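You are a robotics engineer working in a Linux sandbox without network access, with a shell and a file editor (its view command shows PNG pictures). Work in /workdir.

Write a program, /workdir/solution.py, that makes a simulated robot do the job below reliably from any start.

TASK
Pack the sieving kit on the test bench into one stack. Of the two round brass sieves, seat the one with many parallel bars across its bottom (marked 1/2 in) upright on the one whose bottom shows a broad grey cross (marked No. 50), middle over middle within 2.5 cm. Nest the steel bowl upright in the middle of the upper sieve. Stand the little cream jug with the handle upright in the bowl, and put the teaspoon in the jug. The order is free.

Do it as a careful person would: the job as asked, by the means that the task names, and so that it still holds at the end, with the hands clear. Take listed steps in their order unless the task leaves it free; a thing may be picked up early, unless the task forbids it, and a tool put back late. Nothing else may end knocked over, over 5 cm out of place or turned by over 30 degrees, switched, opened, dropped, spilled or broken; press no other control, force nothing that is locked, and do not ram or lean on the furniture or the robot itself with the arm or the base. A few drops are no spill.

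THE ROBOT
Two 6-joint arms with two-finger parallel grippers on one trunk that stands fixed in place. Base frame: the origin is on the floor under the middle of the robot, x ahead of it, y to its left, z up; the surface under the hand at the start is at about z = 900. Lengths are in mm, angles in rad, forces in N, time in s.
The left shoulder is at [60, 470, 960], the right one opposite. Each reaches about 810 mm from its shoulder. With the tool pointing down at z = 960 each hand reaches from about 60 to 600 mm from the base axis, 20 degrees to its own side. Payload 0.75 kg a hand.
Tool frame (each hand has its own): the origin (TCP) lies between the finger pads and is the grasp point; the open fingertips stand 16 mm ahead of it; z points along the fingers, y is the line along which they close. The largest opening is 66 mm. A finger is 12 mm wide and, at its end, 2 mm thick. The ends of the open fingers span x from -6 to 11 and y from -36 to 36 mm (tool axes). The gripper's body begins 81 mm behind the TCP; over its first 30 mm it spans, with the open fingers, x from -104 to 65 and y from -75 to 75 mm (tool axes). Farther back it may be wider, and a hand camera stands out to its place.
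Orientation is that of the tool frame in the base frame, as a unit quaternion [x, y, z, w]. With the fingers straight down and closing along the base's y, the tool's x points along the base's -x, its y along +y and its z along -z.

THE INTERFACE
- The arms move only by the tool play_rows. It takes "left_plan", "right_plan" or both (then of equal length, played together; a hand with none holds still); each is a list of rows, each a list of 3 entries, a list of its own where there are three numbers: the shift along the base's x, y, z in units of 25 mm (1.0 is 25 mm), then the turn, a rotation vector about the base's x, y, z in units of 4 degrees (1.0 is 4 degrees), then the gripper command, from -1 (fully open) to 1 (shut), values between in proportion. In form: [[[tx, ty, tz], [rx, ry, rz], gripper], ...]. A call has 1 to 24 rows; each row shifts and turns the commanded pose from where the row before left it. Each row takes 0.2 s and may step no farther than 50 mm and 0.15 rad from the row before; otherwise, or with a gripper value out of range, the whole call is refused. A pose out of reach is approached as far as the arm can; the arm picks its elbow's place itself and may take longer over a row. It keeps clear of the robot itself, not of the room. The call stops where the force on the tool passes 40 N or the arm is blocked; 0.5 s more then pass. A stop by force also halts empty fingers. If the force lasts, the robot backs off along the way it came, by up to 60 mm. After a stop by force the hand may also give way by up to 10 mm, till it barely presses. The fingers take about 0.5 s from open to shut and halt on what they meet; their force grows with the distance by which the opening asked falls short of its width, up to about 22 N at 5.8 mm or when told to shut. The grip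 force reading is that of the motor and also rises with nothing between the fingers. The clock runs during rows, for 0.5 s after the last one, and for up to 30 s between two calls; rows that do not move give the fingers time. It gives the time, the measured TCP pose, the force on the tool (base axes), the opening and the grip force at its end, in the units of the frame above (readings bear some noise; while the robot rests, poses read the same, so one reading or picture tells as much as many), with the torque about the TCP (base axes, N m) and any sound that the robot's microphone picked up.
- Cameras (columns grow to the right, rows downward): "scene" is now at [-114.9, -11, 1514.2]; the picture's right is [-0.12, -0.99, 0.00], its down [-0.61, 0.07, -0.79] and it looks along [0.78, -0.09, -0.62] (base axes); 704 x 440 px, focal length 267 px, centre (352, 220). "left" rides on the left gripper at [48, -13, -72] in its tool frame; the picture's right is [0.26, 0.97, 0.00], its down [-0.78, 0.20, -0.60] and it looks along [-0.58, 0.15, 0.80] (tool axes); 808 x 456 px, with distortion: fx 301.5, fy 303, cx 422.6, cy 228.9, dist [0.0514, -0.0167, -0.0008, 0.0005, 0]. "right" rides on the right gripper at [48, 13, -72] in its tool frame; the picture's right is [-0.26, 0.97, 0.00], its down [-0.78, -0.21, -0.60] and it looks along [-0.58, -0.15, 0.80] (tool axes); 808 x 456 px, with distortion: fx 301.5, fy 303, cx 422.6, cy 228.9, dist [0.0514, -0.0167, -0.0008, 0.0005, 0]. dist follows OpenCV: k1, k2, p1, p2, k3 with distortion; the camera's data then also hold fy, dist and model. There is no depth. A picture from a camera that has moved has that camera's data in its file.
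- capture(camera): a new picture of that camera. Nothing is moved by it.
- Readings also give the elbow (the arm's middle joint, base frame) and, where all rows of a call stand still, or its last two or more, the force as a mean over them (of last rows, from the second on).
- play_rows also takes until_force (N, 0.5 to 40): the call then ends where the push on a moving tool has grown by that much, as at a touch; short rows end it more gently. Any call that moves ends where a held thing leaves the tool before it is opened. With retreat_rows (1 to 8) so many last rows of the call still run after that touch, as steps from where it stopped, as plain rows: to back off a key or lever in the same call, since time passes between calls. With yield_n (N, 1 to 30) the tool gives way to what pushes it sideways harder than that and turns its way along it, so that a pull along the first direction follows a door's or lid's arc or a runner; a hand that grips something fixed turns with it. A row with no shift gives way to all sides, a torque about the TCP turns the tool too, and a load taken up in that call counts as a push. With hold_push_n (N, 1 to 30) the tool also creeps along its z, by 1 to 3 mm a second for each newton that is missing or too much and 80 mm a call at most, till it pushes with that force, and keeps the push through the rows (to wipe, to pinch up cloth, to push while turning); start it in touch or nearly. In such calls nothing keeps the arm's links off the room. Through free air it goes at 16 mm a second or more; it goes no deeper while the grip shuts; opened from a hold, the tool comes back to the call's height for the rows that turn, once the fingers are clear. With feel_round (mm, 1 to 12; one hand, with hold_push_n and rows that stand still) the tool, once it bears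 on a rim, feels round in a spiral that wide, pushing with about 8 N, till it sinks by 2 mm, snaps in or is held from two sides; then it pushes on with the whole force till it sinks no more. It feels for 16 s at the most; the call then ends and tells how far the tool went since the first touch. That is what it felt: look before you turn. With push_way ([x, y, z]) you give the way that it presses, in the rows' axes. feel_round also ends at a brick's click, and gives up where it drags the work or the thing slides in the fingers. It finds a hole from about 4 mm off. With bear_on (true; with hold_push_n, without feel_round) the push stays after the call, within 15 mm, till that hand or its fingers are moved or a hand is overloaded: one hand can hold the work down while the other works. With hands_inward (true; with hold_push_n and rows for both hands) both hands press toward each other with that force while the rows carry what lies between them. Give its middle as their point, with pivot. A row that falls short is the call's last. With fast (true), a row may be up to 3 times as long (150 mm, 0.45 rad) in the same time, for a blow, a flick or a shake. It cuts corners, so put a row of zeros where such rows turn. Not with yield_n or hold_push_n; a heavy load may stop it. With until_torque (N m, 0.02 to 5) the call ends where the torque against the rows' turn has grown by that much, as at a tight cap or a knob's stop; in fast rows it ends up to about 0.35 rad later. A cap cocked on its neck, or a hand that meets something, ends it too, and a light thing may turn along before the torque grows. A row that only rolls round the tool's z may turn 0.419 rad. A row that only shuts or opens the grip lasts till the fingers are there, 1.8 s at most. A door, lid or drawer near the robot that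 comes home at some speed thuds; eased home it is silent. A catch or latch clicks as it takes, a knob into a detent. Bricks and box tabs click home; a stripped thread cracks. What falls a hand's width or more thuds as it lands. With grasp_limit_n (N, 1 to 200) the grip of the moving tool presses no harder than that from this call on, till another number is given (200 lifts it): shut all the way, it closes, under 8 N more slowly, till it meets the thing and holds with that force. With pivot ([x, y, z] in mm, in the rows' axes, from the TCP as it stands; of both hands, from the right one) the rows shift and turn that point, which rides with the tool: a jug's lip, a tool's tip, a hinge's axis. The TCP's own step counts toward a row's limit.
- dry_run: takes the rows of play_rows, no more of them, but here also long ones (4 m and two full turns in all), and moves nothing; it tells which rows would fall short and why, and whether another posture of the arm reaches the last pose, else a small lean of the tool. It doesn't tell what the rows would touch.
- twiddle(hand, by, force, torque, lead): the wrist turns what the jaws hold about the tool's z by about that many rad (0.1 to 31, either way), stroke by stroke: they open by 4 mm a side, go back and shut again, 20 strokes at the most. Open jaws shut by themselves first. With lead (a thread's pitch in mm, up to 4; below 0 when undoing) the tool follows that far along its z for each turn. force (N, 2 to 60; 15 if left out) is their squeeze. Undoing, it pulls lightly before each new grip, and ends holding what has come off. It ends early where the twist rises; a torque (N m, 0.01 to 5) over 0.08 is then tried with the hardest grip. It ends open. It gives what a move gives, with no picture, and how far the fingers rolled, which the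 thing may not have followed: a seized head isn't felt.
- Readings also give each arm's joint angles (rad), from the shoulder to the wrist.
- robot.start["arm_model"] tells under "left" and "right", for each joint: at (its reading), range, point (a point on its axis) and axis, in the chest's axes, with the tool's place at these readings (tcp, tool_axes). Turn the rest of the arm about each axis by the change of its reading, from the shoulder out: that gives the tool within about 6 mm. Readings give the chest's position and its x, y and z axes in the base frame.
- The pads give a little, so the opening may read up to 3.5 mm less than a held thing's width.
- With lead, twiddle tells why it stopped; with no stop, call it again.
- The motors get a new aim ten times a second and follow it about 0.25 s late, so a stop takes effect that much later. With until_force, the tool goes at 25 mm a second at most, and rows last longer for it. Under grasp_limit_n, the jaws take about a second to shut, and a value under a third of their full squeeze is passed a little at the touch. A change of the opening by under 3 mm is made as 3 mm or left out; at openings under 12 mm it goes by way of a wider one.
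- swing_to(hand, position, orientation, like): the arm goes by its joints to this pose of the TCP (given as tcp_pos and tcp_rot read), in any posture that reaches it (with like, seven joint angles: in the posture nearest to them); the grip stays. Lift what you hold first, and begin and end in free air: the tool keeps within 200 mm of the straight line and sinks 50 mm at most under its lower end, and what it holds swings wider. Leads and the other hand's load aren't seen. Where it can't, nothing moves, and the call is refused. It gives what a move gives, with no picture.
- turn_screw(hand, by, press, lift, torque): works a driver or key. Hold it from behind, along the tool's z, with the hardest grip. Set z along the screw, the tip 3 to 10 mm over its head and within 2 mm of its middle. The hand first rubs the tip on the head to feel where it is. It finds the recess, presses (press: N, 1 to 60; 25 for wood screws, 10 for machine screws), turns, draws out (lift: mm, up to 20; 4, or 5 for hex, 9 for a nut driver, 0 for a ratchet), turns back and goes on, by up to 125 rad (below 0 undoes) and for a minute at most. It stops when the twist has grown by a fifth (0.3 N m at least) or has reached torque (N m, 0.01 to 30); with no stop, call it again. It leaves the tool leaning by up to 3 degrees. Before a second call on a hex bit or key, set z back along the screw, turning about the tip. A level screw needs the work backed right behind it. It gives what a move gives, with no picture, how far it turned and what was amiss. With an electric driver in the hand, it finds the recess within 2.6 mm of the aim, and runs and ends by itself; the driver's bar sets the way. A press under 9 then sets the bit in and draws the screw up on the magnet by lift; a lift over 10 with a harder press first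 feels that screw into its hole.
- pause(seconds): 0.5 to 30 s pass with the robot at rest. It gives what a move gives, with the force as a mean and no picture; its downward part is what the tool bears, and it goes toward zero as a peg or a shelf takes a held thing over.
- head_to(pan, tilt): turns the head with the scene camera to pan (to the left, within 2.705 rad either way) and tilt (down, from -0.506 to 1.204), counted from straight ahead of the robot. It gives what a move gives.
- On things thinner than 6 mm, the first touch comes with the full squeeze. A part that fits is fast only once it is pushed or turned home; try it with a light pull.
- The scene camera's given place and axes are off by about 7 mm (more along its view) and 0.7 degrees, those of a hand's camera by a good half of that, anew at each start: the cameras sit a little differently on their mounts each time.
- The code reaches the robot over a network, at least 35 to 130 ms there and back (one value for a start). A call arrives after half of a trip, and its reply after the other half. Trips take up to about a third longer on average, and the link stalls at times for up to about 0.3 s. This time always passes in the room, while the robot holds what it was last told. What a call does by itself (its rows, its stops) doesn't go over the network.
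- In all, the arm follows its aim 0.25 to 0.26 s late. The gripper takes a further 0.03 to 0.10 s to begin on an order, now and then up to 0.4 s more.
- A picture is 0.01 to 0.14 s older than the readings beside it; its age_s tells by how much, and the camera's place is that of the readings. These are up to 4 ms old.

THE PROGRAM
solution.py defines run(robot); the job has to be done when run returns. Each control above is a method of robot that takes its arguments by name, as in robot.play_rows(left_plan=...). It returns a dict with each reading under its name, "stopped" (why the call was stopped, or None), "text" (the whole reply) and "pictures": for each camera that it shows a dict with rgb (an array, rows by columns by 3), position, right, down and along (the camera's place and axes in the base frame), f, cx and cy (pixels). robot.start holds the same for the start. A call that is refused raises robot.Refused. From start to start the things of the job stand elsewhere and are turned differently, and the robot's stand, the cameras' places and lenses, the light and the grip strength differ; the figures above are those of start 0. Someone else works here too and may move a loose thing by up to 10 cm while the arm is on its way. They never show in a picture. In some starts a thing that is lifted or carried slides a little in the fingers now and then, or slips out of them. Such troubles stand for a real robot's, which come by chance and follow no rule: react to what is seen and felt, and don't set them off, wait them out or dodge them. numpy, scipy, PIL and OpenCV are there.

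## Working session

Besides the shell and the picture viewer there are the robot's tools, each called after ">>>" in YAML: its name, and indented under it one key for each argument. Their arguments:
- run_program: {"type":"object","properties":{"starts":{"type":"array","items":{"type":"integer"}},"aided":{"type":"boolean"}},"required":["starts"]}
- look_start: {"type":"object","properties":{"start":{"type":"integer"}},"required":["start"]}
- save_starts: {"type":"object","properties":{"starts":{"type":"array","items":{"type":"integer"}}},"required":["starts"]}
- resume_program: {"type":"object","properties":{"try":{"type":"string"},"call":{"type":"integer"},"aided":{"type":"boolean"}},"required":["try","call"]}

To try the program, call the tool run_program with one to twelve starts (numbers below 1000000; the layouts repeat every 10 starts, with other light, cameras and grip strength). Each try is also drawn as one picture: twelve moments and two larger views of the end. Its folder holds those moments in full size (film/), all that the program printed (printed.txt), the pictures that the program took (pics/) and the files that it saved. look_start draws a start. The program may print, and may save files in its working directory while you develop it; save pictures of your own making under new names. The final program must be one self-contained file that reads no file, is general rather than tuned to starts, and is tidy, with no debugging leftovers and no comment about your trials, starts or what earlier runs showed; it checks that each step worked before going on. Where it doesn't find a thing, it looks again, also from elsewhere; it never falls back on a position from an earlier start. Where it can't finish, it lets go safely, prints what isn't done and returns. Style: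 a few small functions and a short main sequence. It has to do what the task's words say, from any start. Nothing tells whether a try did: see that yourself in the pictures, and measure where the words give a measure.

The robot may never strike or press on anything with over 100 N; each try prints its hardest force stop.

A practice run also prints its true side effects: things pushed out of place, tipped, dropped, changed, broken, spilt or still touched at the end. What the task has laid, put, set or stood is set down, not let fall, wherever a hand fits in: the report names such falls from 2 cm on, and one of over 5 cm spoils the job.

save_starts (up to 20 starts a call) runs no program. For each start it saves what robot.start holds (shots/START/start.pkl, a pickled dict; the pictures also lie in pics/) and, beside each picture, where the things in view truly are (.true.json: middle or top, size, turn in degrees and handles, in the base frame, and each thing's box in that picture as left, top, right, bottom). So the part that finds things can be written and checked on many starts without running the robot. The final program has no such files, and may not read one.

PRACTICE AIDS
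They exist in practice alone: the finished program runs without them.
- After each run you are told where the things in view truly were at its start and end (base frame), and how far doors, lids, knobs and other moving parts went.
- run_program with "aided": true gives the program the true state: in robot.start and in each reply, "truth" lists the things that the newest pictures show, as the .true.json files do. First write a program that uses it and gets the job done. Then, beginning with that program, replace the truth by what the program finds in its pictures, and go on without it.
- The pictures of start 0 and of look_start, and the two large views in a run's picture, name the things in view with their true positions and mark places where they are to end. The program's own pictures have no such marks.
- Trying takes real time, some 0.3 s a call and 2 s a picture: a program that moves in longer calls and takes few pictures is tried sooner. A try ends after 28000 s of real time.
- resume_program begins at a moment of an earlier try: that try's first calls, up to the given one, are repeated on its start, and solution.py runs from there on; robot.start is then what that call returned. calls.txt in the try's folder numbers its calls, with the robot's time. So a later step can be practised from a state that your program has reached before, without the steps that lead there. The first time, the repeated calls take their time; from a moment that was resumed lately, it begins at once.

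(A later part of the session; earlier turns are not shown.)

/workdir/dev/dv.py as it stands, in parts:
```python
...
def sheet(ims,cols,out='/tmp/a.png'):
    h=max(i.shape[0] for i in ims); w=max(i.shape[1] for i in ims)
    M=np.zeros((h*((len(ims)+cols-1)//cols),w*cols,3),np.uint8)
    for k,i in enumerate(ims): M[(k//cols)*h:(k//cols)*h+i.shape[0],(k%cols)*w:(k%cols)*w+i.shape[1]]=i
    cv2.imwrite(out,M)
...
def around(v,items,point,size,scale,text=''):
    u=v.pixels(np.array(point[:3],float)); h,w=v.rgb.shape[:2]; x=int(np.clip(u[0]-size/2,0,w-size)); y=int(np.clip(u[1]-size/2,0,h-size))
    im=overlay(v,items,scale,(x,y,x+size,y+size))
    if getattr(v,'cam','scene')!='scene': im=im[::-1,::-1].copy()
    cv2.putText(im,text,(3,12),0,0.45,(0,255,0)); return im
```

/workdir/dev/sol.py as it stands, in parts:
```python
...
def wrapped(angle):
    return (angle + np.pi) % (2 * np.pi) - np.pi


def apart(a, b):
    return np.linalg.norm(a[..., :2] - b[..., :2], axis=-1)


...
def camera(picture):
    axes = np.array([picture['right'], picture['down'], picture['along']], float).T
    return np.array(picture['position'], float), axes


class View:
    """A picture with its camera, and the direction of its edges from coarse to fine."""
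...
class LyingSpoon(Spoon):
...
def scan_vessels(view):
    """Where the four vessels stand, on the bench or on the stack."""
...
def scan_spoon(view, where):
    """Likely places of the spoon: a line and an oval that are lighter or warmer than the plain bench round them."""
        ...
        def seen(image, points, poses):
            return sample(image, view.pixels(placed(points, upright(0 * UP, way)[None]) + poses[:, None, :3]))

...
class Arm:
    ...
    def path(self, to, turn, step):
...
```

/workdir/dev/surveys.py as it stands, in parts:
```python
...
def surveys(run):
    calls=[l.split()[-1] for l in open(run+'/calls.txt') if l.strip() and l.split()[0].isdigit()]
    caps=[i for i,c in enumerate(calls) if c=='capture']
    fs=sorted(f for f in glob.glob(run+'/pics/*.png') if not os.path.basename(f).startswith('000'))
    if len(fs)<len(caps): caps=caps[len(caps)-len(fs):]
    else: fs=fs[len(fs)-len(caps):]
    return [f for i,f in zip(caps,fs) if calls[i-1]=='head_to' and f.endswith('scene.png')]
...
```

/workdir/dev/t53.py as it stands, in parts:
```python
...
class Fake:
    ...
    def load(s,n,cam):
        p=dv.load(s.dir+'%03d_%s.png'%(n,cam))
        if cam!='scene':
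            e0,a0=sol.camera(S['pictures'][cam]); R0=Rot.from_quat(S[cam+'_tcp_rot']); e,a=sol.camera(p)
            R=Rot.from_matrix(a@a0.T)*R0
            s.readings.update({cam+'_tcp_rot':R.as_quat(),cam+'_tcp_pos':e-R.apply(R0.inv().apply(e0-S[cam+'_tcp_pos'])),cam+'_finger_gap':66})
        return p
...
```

View /tmp/m.png

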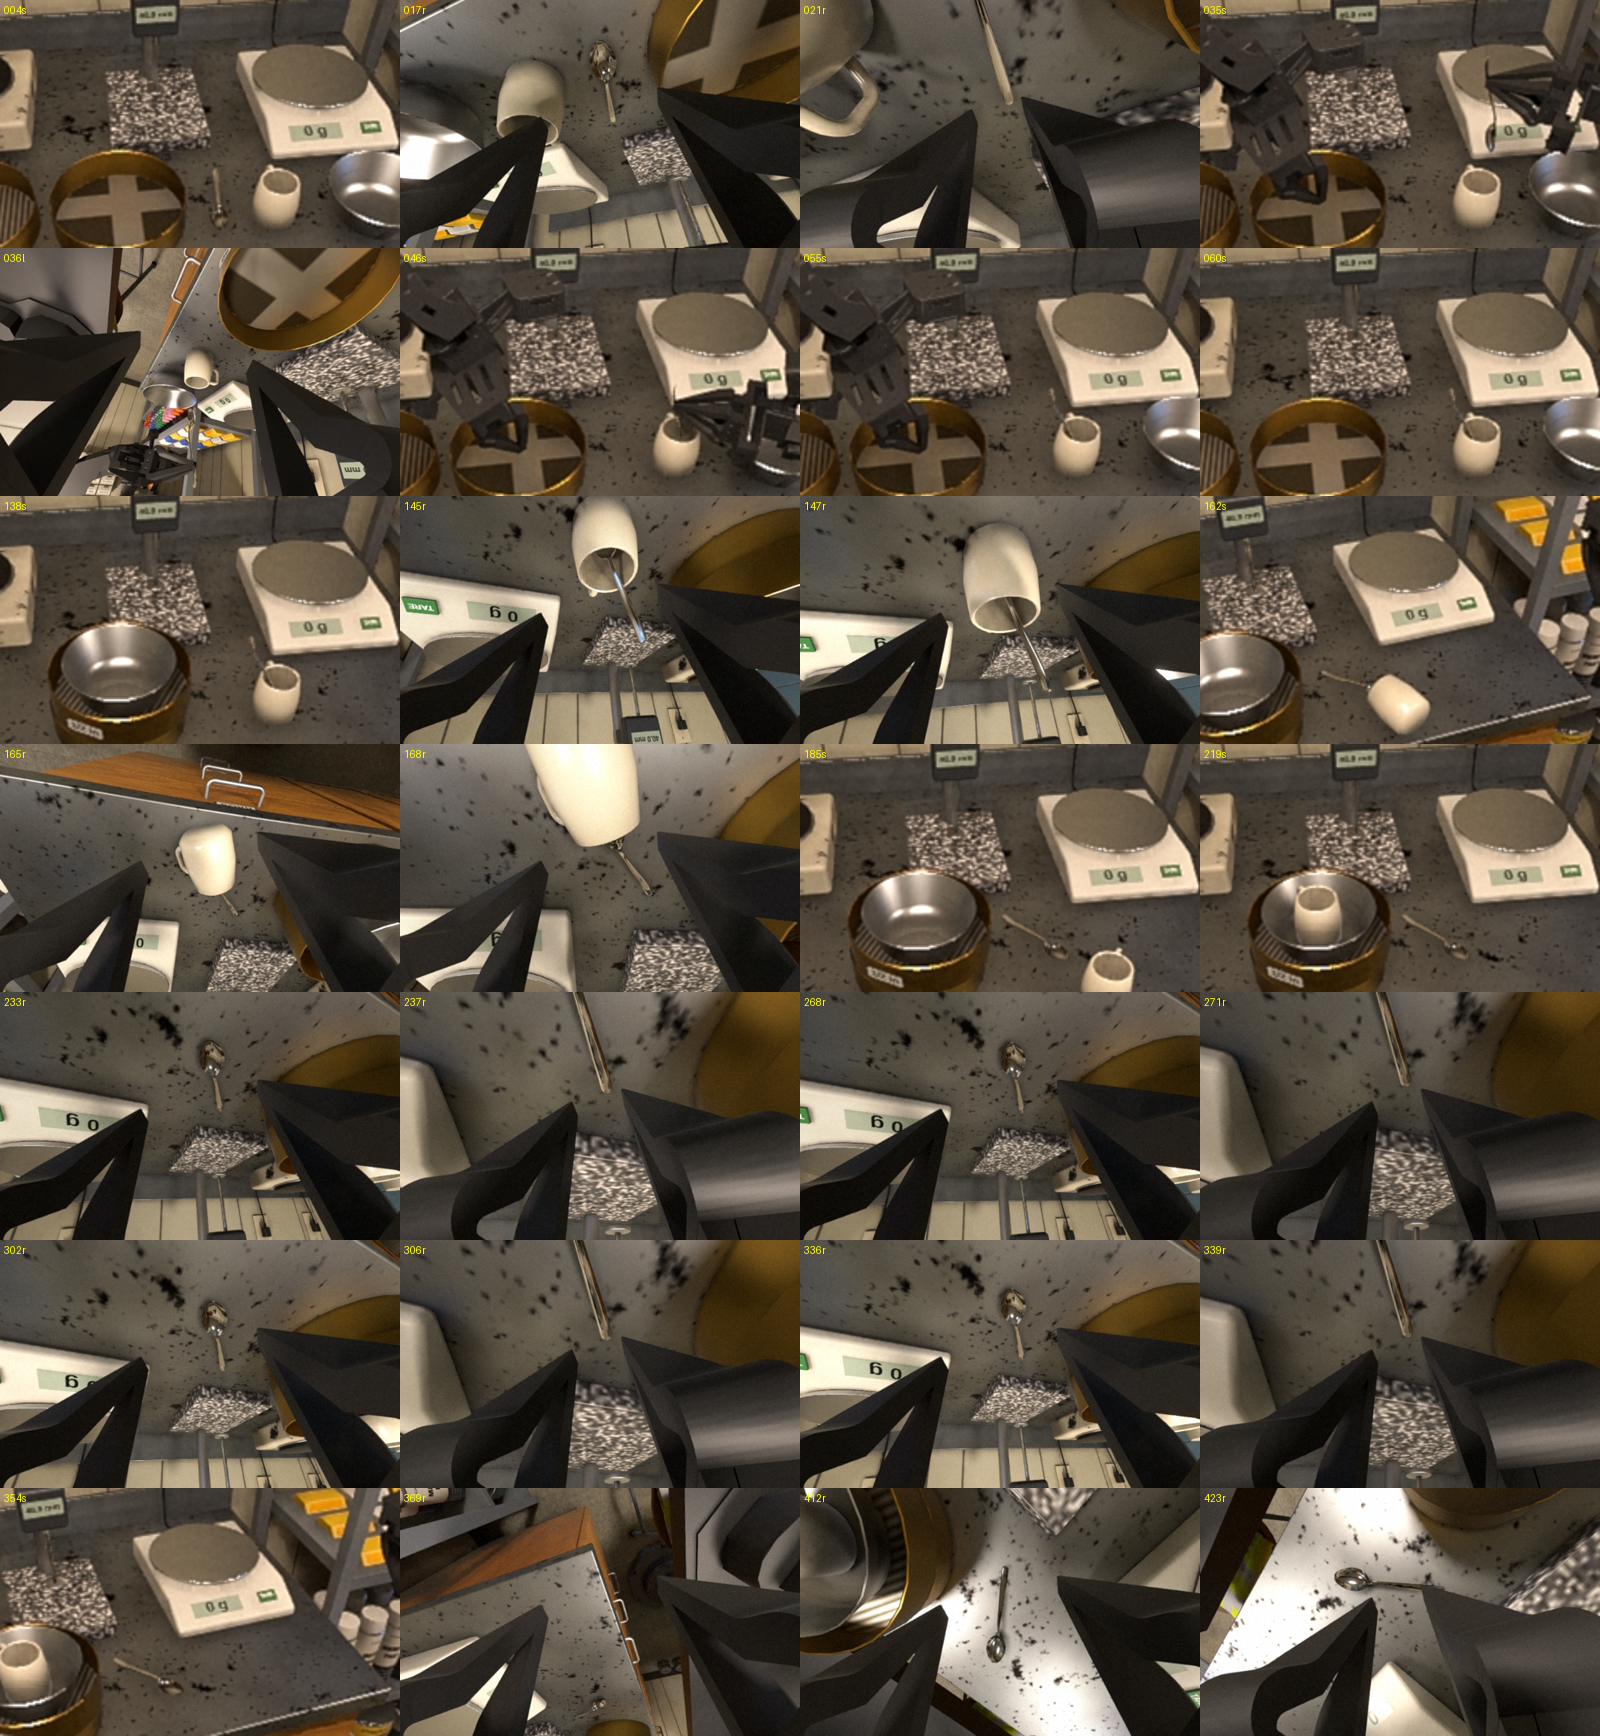

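```bash
cd /workdir/dev; cat one.py; cat wrap.py; cat seg.sh; grep -n head_to ../runs/070_start235/calls.txt | tr '\n' ';'; echo; grep -n head_to ../runs/070_start234/calls.txt | tr '\n' ';'
```

```text
"""dev: the real program with logging, ended after so many rounds"""
import spy, sol
def run(robot, rounds=1):
    sv=sol.survey; st=dict(n=0)
    class End(Exception): pass
    def survey(*a):
        st['n']+=1
        if st['n']>rounds: sv(*a); raise End
        return sv(*a)
    sol.survey=survey
    spy.run(robot)
import sys; sys.path.insert(0,'/workdir/dev')
import spy
def run(robot): spy.run(robot)
#!/bin/bash
# seg.sh run from to
awk -v a=$2 -v b=$3 '/^ #[0-9]/{n=substr($1,2)+0} n>=a&&n<=b' /workdir/runs/$1/notes.txt | grep -vE "\.scan|^ *scan |Looking|Lifting" | cut -c1-165 | sed 's/lean \[0 0 0\] //; s/  */ /g; s/\[ /[/g; s/ *$//; s/find //; s/'"'"'//g'
3:3 3.8 s head_to;51:51 70.1 s head_to;87:87 115.4 s head_to;121:121 162.5 s head_to;143:143 190.9 s head_to;164:164 219.7 s head_to;197:197 262.8 s head_to;229:229 306.5 s head_to;261:261 350.5 s head_to;295:295 395.8 s head_to;327:327 439.6 s head_to;347:347 467.4 s head_to;369:369 496.3 s head_to;411:411 557.8 s head_to;431:431 585.5 s head_to;455:455 618.9 s head_to;
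3:3 4.4 s head_to;37:37 51.3 s head_to;70:70 98.0 s head_to;89:89 122.8 s head_to;121:121 166.4 s head_to;157:157 214.4 s head_to;193:193 266.3 s head_to;228:228 313.6 s head_to;247:247 339.4 s head_to;266:266 365.2 s head_to;288:288 392.8 s head_to;311:311 421.1 s head_to;343:343 466.2 s head_to;365:365 493.7 s head_to;
```

```bash
cd /workdir/dev; cat spy.py; cat > ../solution.py <<'E'
import sys; sys.path.insert(0,'/workdir/dev')
import one, sol
def run(robot):
    one.run(robot, 1)
E
```

```text
"""dev only: runs sol.run with logging patched in"""
import sys, traceback, pickle, numpy as np, cv2, sol, dv
from tap import Tap
R=None; VIEWS=[]; FINDS=[]; LAST={}
def truth(shape,near):
    key={'No':'sieve','1/':'sieve','bo':'weighing bowl','ju':'jug','te':'teaspoon','fa':'jug'}[shape.name[:2]]
    T=[t for t in (R.truth or []) if key in t['name']]
    if not T: return None
    def foot(t):
        c=np.array(t['centre'],float)
        if key=='teaspoon': return c
        c[2]-=t['size'][2]/2
        if key=='jug': c-=13.5*sol.heading(np.radians(t['yaw']))
        return c
    t=min(T,key=lambda t:np.linalg.norm(foot(t)-near[:3])); return foot(t),t
def patch():
    vi=sol.View.__init__
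    def init(s,picture,eye,axes,blurs,hidden=()):
        vi(s,picture,eye,axes,blurs,hidden); s.n=R.n; s.fits=[]; s.blurs=blurs; s.hidden=hidden; s.cam=R.cam; s.truth=R.truth
    sol.View.__init__=init
    bf=sol.best_fit
    def best_fit(*a,**k):
        r=bf(*a,**k); LAST['r']=r; return r
    sol.best_fit=best_fit
    def report(kind,views,shape,guess,k):
        pose,q=LAST['r']; t=truth(shape,pose)
        p=pose[:3]+(sol.attitude(pose).apply([0,0,7]) if isinstance(shape,sol.Spoon) else 0)
        print('   ',kind,[v.cam[0]+str(v.n) for v in views],shape.name,'q%.2f'%q,pose[:3].round().astype(int),'' if guess is None else 'd%s'%(pose[:3]-guess[:3]).round().astype(int),'lean',np.degrees(pose[3:]).round().astype(int),
              '' if t is None else 'ERR %s true %s tilt %s yaw %s'%((p-t[0]).round().astype(int),t[0].round().astype(int),t[1]['tilt'],t[1]['yaw']))
        for v in views:
            v.fits.append((shape,pose))
            cv2.imwrite('v%03d%s.jpg'%(v.n,v.cam[0]),dv.overlay(v,v.fits,2 if v.cam=='scene' else 1,(170,120,540,330) if v.cam=='scene' else None,str(v.n)))
        FINDS.append(dict(kind=kind,views=[dict(n=v.n,cam=v.cam,eye=v.eye.copy(),axes=v.axes,blurs=v.blurs,hidden=v.hidden) for v in views],shape=shape.name,guess=guess,k=k,pose=pose,q=q,truth=t))
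    fd=sol.find
    def find(views,shape,guess,reach,**k):
        try: return fd(views,shape,guess,reach,**k)
        finally: report('find',views,shape,guess,dict(k,reach=reach))
    sol.find=find
    sc=sol.scan; Q={}
    def scan(view,shape,*a):
        r=sc(view,shape,*a); Q[tuple(r[0][:3])]=r[1]; print('    .scan',shape.name[:4],r[0][:3].round(),'q%.2f'%r[1]); return r
    sol.scan=scan
    sv=sol.scan_vessels
    def scan_vessels(view):
        w=sv(view)
        for shape,pose in w.items(): LAST['r']=(pose,Q[tuple(pose[:3])]); report('scan',[view],shape,None,{})
        return w
    sol.scan_vessels=scan_vessels
    sg=sol.Arm.sight
    def sight(s,*a,**k):
        r=sg(s,*a,**k); print('      shift',s.shift.round(),'skew',s.skew.as_rotvec(degrees=True).round(1)); return r
    sol.Arm.sight=sight
    def loud(name,fmt=None):
        f=getattr(sol,name,None)
        if f is None: return
        def g(*a,**k):
            if fmt is None: print('==',name,[x.name for x in a if isinstance(x,(sol.Arm,sol.Vessel))])
            r=f(*a,**k)
            if fmt: print('   ',name,fmt(r))
            return r
        setattr(sol,name,g)
    loud('plan',lambda r:(r[0].offset,np.degrees([r[0].tilt,r[1],r[2]]).round()))
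    loud('scan_spoon',lambda r:[(int(p[0]),int(p[1]),int(np.degrees(p[5]))) for p in r])
    ss=sol.spoon_stands
    def stands(views,jug,*a,**k):
        r=ss(views,jug,*a,**k); report('stands',views,sol.HANDLE,None,dict(jug=jug)); return r
    sol.spoon_stands=stands
    fp=sol.find_pinched; ac=sol.accepted
    def accepted(shape,pose,q,*a): LAST['r']=(pose,q); return ac(shape,pose,q,*a)
    sol.accepted=accepted
    def pinched(views,changes,guess):
        try: return fp(views,changes,guess)
        finally: report('pinched',views,sol.SPOON,guess,{})
    sol.find_pinched=pinched
    for n in('stand_up','put_spoon','stack','let_go','survey'): loud(n)
    si=sol.Setback.__init__
    def setback(s,*a): si(s,*a); print('!! SETBACK',a); LAST.setdefault('setbacks',[]).append('#%d %s'%(R.n,str(a[0])[-60:]))
    sol.Setback.__init__=setback
def run(robot):
    global R
    R=Tap(robot)
    if len(R.start.get('pictures',{}))<3: R.start=dict(R.start,pictures={c:robot.capture(camera=c)['pictures'][c] for c in('left','right')})
    out=open('notes.txt','w',buffering=1); so=sys.stdout; sys.stdout=out; patch()
    if any('spoon' in t['name'] and t['centre'][2]>950 for t in R.truth or []): sol.put_spoon=lambda *a,**k: True
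    try: sol.run(R)
    except Exception: print('\n'.join(l for l in traceback.format_exc().split('\n') if 'File' in l or not l.startswith(' '))[-700:]); print(traceback.format_exc().split('\n')[-2][:150],file=so)
    sys.stdout=so
    if LAST.get('setbacks'): print(LAST['setbacks'])
    R.save(); pickle.dump(FINDS,open('finds.pkl','wb'))
```

>>> resume_program:
  try: "070_start235"
  call: 196
  aided: true

```text
start 235: the program ran to its end; ended at 308 s after 35 calls; force stops 0; side effects: none; picture: runs/071_start235/film.png
truly, at the start (base frame, mm): test sieve middle [427.0, 200.0, 926.0], turned -90.0 degrees; test sieve middle [423.0, -19.0, 926.0], turned -89.0 degrees; weighing bowl middle [388.0, -403.0, 930.0], turned 41.0 degrees; creamer jug middle [412.0, -250.0, 937.0], turned 0.0 degrees; teaspoon middle [445.0, -174.0, 907.0], turned 171.0 degrees; pan of damp stone middle [410.0, 440.0, 952.0], turned -87.0 degrees; pan of damp stone middle [410.0, 440.0, 917.0], turned -90.0 degrees; tin of asphalt binder middle [410.0, 610.0, 927.0], turned 0.0 degrees; sample cup middle [560.0, 440.0, 955.0], turned 0.0 degrees; asphalt core middle [410.0, 720.0, 931.0], turned 0.0 degrees; sample oven door middle [495.0, 773.0, 1137.0], turned to 0.0 degrees (shut 0.0, open 110.0); bench balance tare key middle [549.0, -455.0, 938.0], slid to -0.0 (shut 0.0, open 3.0); gauge plunger middle [655.0, -100.0, 1093.0], slid to -0.0 (shut 0.0, open 75.0); bench balance middle [660.0, -390.0, 929.0], turned -90.0 degrees
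truly, at the end (base frame, mm): test sieve middle [419.0, -23.0, 978.0], turned -121.0 degrees; test sieve middle [423.0, -19.0, 926.0], turned -89.0 degrees; weighing bowl middle [421.0, -23.0, 986.0], turned 122.0 degrees; creamer jug middle [429.0, -15.0, 997.0], turned 27.0 degrees; teaspoon middle [454.0, -202.0, 907.0], turned -146.0 degrees; pan of damp stone middle [410.0, 440.0, 952.0], turned -87.0 degrees; pan of damp stone middle [410.0, 440.0, 917.0], turned -90.0 degrees; bench balance tare key middle [549.0, -455.0, 938.0], slid to -0.0 (shut 0.0, open 3.0); sample cup middle [560.0, 440.0, 955.0], turned 0.0 degrees
truly, parts that move: sample oven door turns from 0 (shut) to 110 (open) degrees: 0 at the start, 0 to 0 on the way, 0 at the end; bench balance tare key slides from 0 (shut) to 3 (open) mm: -0 at the start, -0 to -0 on the way, -0 at the end; gauge plunger slides from 0 (shut) to 75 (open) mm: -0 at the start, -0 to -0 on the way, -0 at the end; hot plate dial turns from 0 (shut) to 140 (open) degrees: 0 at the start, 0 to 0 on the way, 0 at the end; bags drawer slides from 0 (shut) to 368 (open) mm: 0 at the start, 0 to 0 on the way, 0 at the end; discs drawer slides from 0 (shut) to 368 (open) mm: 0 at the start, 0 to 0 on the way, 0 at the end; sample oven power switch turns from -12 (shut) to 12 (open) degrees: -12 at the start, -12 to -12 on the way, -12 at the end
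one.run.<locals>.End
['#25 the fingers missed the teaspoon']
```

```bash
cd /workdir; cp dev/sol.py solution.py; dev/seg.sh 071_start235 0 40; ls runs/071_start235/film; cat dev/tap.py
```

```text
== survey []
 scan_spoon [(458, -196, 215), (496, 90, 0), (503, -154, 45)]
== put_spoon [right, left]
 #3 l d [3 -259 -31] at [249 214 1128] F [-7 9 -8] gap 65.5
 [s4] 1/2 in sieve q0.65 [418 -14 952] d[1 1 0] ERR [-1 10 0] true [419 -24 952] tilt 0 yaw -121.0
 [l5] 1/2 in sieve q0.68 [427 -30 957] d[9 -16 5] lean [-2 -1 0] ERR [8 -6 5] true [419 -24 952] tilt 0 yaw -121.0
 shift [-5. 10. 7.] skew [1.8 1.4 0. ]
 #6 l d [8 -12 -5] at [258 200 1128] F [-1 1 6] gap 65.5
 [s7] jug q0.66 [419 -13 958] d[0 0 0] ERR [2 9 -1] true [417 -22 960] tilt 0 yaw 27.0
 [l8] jug q0.51 [415 -15 960] d[-4 -2 2] ERR [-2 7 1] true [417 -22 960] tilt 0 yaw 27.0
 shift [-1. 12. 5.] skew [1.8 1.4 0. ]
 #9 r d [153 399 -28] at [403 -79 1153] F [-16 -14 -15] gap 66.1
 #10 r d [0 5 -48] at [405 -67 1096] F [14 13 8] gap 66.1
 [s11] jug q0.66 [419 -13 958] d[0 0 0] ERR [2 9 -1] true [417 -22 960] tilt 0 yaw 27.0
 [r12] jug q0.75 [414 -26 966] d[-5 -13 8] lean [-1 1 0] ERR [-3 -4 7] true [417 -22 960] tilt 0 yaw 27.0
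 shift [3. 11. -9.] skew [1.1 -1.3 0. ]
 #13 r d [-34 -199 -26] at [370 -266 1077] F [11 9 4] gap 66.1
 #14 r d [2 -1 -57] at [367 -270 1029] F [0 2 7] gap 66.1
 [r15] teaspoon q0.41 [459 -188 898] d[1 8 -2] lean [0 0 212] ERR [5 14 -2] true [454 -202 907] tilt 5 yaw -146.0
 #16 r d [123 91 -18] at [488 -181 1004] F [-16 -11 -7] gap 28.1
 #17 r d [2 3 -42] at [493 -177 967] F [4 2 6] gap 28.1
 #18 r d [-2 -1 -5] at [491 -178 958] F [5 3 6] gap 28.1
 [r19] teaspoon q0.70 [450 -189 900] d[-9 -1 0] lean [0 0 212] ERR [-4 13 0] true [454 -202 907] tilt 5 yaw -146.0
 #20 r d [-3 3 -10] at [489 -175 951] F [4 2 6] gap 24.1
 #21 r d [-1 0 -13] at [489 -174 938] F [4 2 7] gap 24.1
 #22 r PUSH 3.4s [0 0 0] at [491 -172 931] F [5 2 13] gap 24.1
 #23 r d [-2 -2 0] at [490 -173 931] F [8 4 10] gap 24.1
 #24 r PUSH 3.6s [0 0 0] at [489 -174 931] F [5 3 10] gap 13.9
 #25 r d [0 0 0] at [488 -174 931] F [2 1 10] gap 0.0
!! SETBACK (the fingers missed the teaspoon,)
== survey []
 #26 l d [-8 271 35] at [248 469 1159] F [-8 -1 -11] gap 65.5
== let_go [right]
 #27 r d [0 0 0] at [489 -174 932] F [-5 -3 -2] gap 22.0
 #28 r d [0 0 30] at [485 -177 946] F [-12 -8 -6] gap 22.0
 #29 r d [4 3 60] at [490 -174 991] F [-1 -2 -8] gap 22.0
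 #30 r d [0 0 99] at [491 -171 1110] F [-21 -15 -15] gap 22.0
 #31 r d [-241 -299 50] at [255 -470 1167] F [10 0 8] gap 65.8
Traceback (most recent call last):
 File "/workdir/dev/spy.py", line 85, in run
 File "/workdir/dev/sol.py", line 889, in run
 File "/workdir/dev/spy.py", line 58, in g
 File "/workdir/dev/one.py", line 8, in survey
one.run.<locals>.End

00_0s.png
01_26s.png
02_49s.png
03_77s.png
04_93s.png
05_119s.png
06_140s.png
07_175s.png
08_207s.png
09_259s.png
10_271s.png
11_308s.png
import numpy as np
import pickle as _pickle
class Tap:
    jug=False
    def __init__(s,robot,verbose=True):
        s._r=robot; s.start=robot.start; s.Refused=robot.Refused; s.log=[('start',{},{k:v for k,v in robot.start.items() if k!='pictures'})]; s.verbose=verbose; s.truth=robot.start.get('truth'); s.n=0; s.cam='start'; s.t=0
    def __getattr__(s,k):
        def call(**kw):
            r=getattr(s._r,k)(**kw); s.n+=1
            s.log.append((k,kw,{a:b for a,b in r.items() if a!='pictures'}))
            if k=='capture':
                s.cam=kw['camera']
                if r.get('truth'): s.truth=r['truth']
            if k=='play_rows' and s.verbose:
                for h in('left','right'):
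                    if h+'_plan' in kw:
                        P=kw[h+'_plan']; d=np.sum([p[0] for p in P],0)*25
                        extra=[l for l in r['text'].split('\n') if not any(l.startswith(q) for q in('time','left','right','chest','head','stop'))]
                        print(' #%d'%s.n,h[0],'PUSH %.1fs'%(r['time']-s.t) if 'hold_push_n' in kw else 'd',np.round(d).astype(int),'at',np.round(r[h+'_tcp_pos']).astype(int),'F',np.round(r[h+'_contact_force']).astype(int),'gap',r[h+'_finger_gap'],(r['stopped'] or '').split('): ')[-1][:60],extra or '',*([(np.round(t['centre']).astype(int).tolist(),t['tilt']) for t in r.get('truth') or [] if 'jug' in t['name'] or 'spoon' in t['name']] if Tap.jug and P[-1][2]>0.9 else []))
            s.t=r.get('time',s.t)
            return r
        return call
    def save(s): _pickle.dump(s.log,open('log.pkl','wb'))
```

```bash
cd /workdir/dev; cat > t64.py <<'E'
"""test set for the head's spoon scan"""
import sys,glob,os,numpy as np,pickle,re
sys.path.insert(0,'/workdir/dev'); import sol,dv,surveys
LAY={0:(410,-115,0),1:(410,-115,0),2:(460,-165,0),3:(427,-114,-2),4:(469,-138,180),5:(445,-174,171),6:(438,-176,1),7:(460,-115,0),8:(410,-165,0),9:(460,-165,0)}
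S=[]; seen=set()
for r in sorted(glob.glob('/workdir/runs/*')):
    b=os.path.basename(r); n=int(b.split('start')[1])
    if int(b[:3])<15 or not os.path.exists(r+'/calls.txt'): continue
    s=surveys.surveys(r)
    if s and int(os.path.basename(s[0])[:3])<8 and n not in seen and open(r+'/calls.txt').readline().startswith('1 ') and not os.path.exists(r+'/log.pkl'):
        seen.add(n); S.append((s[0],LAY[n%10]))
    if os.path.exists(r+'/log.pkl'):
        L=pickle.load(open(r+'/log.pkl','rb')); prev=None
        for i,c in enumerate(L):
            if c[0]=='capture' and L[i-1][0]=='head_to':
                t=[t for t in c[2].get('truth') or [] if 'spoon' in t['name'] and t['centre'][2]<915]
                if t:
                    key=(n,tuple(np.round(np.array(t[0]['centre'])/4)),round(L[i-1][1]['pan'],1),len([u for u in c[2]['truth'] if 'jug' in u['name'] and u['centre'][2]>960]))
                    if key in seen: continue
                    seen.add(key)
                    try: S.append((dv.png(r,i),(t[0]['centre'][0],t[0]['centre'][1],t[0]['yaw'])))
                    except KeyError: pass
s=surveys.surveys('/workdir/runs/070_start234'); S+=[(f,(487,-161,-140)) for f in s[7:]]+[(s[1],(472,-146,178)),(s[2],(470,-148,-165)),(s[3],(470,-148,-165))]
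s=surveys.surveys('/workdir/runs/070_start235'); S+=[(f,(452,-201,-143)) for f in s[5:9]]
out=[]
for f,t in S:
    p=dv.load(f); v=sol.View(p,*sol.camera(p),(2,1.2,.7,8))
    try: w=sol.scan_vessels(v)
    except sol.Setback: continue
    out.append((f,t,{k.name:w[k] for k in w}))
print(len(out)); pickle.dump(out,open('/workdir/dev/spoonset.pkl','wb'))
E
time python3 t64.py
cat > t65.py <<'E'
import sys,pickle,numpy as np,importlib
sys.path.insert(0,'/workdir/dev'); import sol,dv
from multiprocessing import Pool
SH={s.name:s for s in (sol.CROSS,sol.BARS,sol.BOWL,sol.JUG)}
def f(c):
    import cv2; cv2.setNumThreads(1)
    fn,t,w=c; p=dv.load(fn); v=sol.View(p,*sol.camera(p),(2,1.2,.7,8)); w={SH[k]:w[k] for k in w}
    got={}
    pk=sol.peaks
    def peaks(poses,scores,count,d):
        r=pk(poses,scores,count,d); got['r']=[(q,scores[(poses==q).all(1)].max()) for q in r]; got['all']=(poses,scores); return r
    sol.peaks=peaks; sol.scan_spoon(v,w); sol.peaks=pk
    P,s=got['all']; near=sol.apart(P,np.array(t))<35; good=near&(abs(sol.wrapped(P[:,5]-np.radians(t[2])))<0.3)
    far=sol.apart(P,np.array(t))>60
    return fn,t,s[good].max() if good.any() else -1,s[~good].max(),P[~good][s[~good].argmax()],s[far].max()
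if __name__=='__main__':
    D=pickle.load(open('spoonset.pkl','rb'))
    with Pool(2) as P: R=P.map(f,D)
    R.sort(key=lambda r:r[2]-r[3])
    for fn,t,a,b,p,c in R[:int(sys.argv[1])]: print(fn[14:-10].replace('/pics',''),np.round(t).astype(int),'true %.2f other %.2f far %.2f'%(a,b,c),p[:2].round(),int(np.degrees(p[5])))
    m=np.array([r[2]-r[3] for r in R]); print(len(m),'wrong',(m<0).sum(),'margin pct',np.percentile(m,[5,25,50]).round(2), 'far margin',np.percentile([r[2]-r[5] for r in R],[5,25,50]).round(2))
E
time OMP_NUM_THREADS=1 python3 t65.py 30
```

```text
148
025_start58/160 [ 134 -168   24] true -1.00 other 1.04 far 1.04 [458.  73.] 0
058_start202/205 [ 447 -193 -111] true -1.00 other 1.03 far 1.03 [ 342. -456.] 265
020_start42/213 [ 376 -359 -168] true -1.00 other 1.01 far 1.01 [588.  87.] 170
055_start202/209 [ 220 -257   93] true -1.00 other 1.01 far 1.01 [ 342. -456.] 265
053_start202/236 [ 350 -298  -41] true -1.00 other 1.00 far 1.00 [504.  90.] 5
053_start202/247 [ 350 -298  -41] true -1.00 other 1.00 far 1.00 [580.  90.] 170
026_start58/188 [ 438 -392  116] true -1.00 other 1.00 far 1.00 [465.  66.] 355
051_start202/187 [ 438 -206 -105] true -1.00 other 0.99 far 0.99 [ 346. -456.] 265
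057_start202/199 [ 449 -182 -126] true -1.00 other 0.99 far 0.99 [566.  94.] 180
020_start42/224 [ 376 -359 -168] true -1.00 other 0.99 far 0.99 [594.  76.] 165
053_start202/212 [ 423 -205 -119] true -1.00 other 0.99 far 0.99 [ 346. -452.] 265
055_start202/187 [ 220 -257   93] true -1.00 other 0.98 far 0.98 [566.  94.] 180
055_start202/297 [ 220 -257   93] true -1.00 other 0.98 far 0.98 [ 342. -456.] 265
057_start202/285 [ 452 -195 -123] true -1.00 other 0.98 far 0.98 [514.  87.] 180
054_start202/211 [ 485 -256 -128] true -1.00 other 0.97 far 0.97 [ 342. -456.] 265
053_start202/258 [ 350 -298  -41] true -1.00 other 0.97 far 0.97 [514.  90.] 0
057_start202/265 [ 454 -190 -123] true -1.00 other 0.97 far 0.97 [ 346. -452.] 265
050_start202/182 [ 428 -195  -94] true -1.00 other 0.97 far 0.97 [507.  94.] 5
058_start202/182 [ 416 -186  -96] true -1.00 other 0.97 far 0.97 [507.  94.] 5
055_start202/261 [ 220 -257   93] true -1.00 other 0.97 far 0.97 [ 346. -452.] 265
055_start202/279 [ 220 -257   93] true -1.00 other 0.94 far 0.94 [ 342. -442.] 270
020_start42/261 [ 376 -359 -168] true -1.00 other 0.91 far 0.91 [588.  80.] 170
057_start202/244 [ 452 -187 -122] true -0.16 other 0.98 far 0.98 [ 342. -456.] 265
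057_start202/222 [ 450 -183 -121] true -0.12 other 1.00 far 1.00 [ 342. -452.] 265
054_start202/186 [ 505 -237 -131] true -0.01 other 1.03 far 1.03 [504.  90.] 190
026_start58/174 [ 438 -392  116] true 0.14 other 1.02 far 1.02 [454.  73.] 0
022_start42/230 [ 394 -420  148] true 0.64 other 0.96 far 0.96 [588.  87.] 170
070_start234/267 [ 487 -161 -140] true 0.64 other 0.94 far 0.94 [ 398. -424.] 265
070_start234/364 [ 487 -161 -140] true 0.67 other 0.96 far 0.96 [ 402. -431.] 265
070_start234/248 [ 487 -161 -140] true 0.64 other 0.93 far 0.93 [ 402. -431.] 265
148 wrong 37 margin pct [-1.99  0.    0.31] far margin [-1.99  0.    0.4 ]
real	1m45.630s
user	1m44.858s
sys	0m1.768s

real	2m4.439s
user	3m44.701s
sys	0m19.846s
```

```bash
cd /workdir/dev; cat > t66.py <<'E'
import sys,pickle,numpy as np,cv2
sys.path.insert(0,'/workdir/dev'); import sol,dv
D=pickle.load(open('spoonset.pkl','rb'))
LAY={0:(410,-115,0),1:(410,-115,0),2:(460,-165,0),3:(427,-114,-2),4:(469,-138,180),5:(445,-174,171),6:(438,-176,1),7:(460,-115,0),8:(410,-165,0),9:(460,-165,0)}
ims=[]
for k,(fn,t,w) in enumerate(D):
    n=int(fn.split('start')[1].split('/')[0])
    if np.abs(np.array(t)-LAY[n%10]).max()<6: continue
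    p=dv.load(fn); v=sol.View(p,*sol.camera(p),(2,1.2,.7,8))
    ims.append(dv.around(v,[],np.r_[t[:2],905],80,2,'%d %s'%(k,fn[14:17])))
print(len(ims)); dv.sheet(ims,10)
E
python3 t66.py
```

```text
56
```

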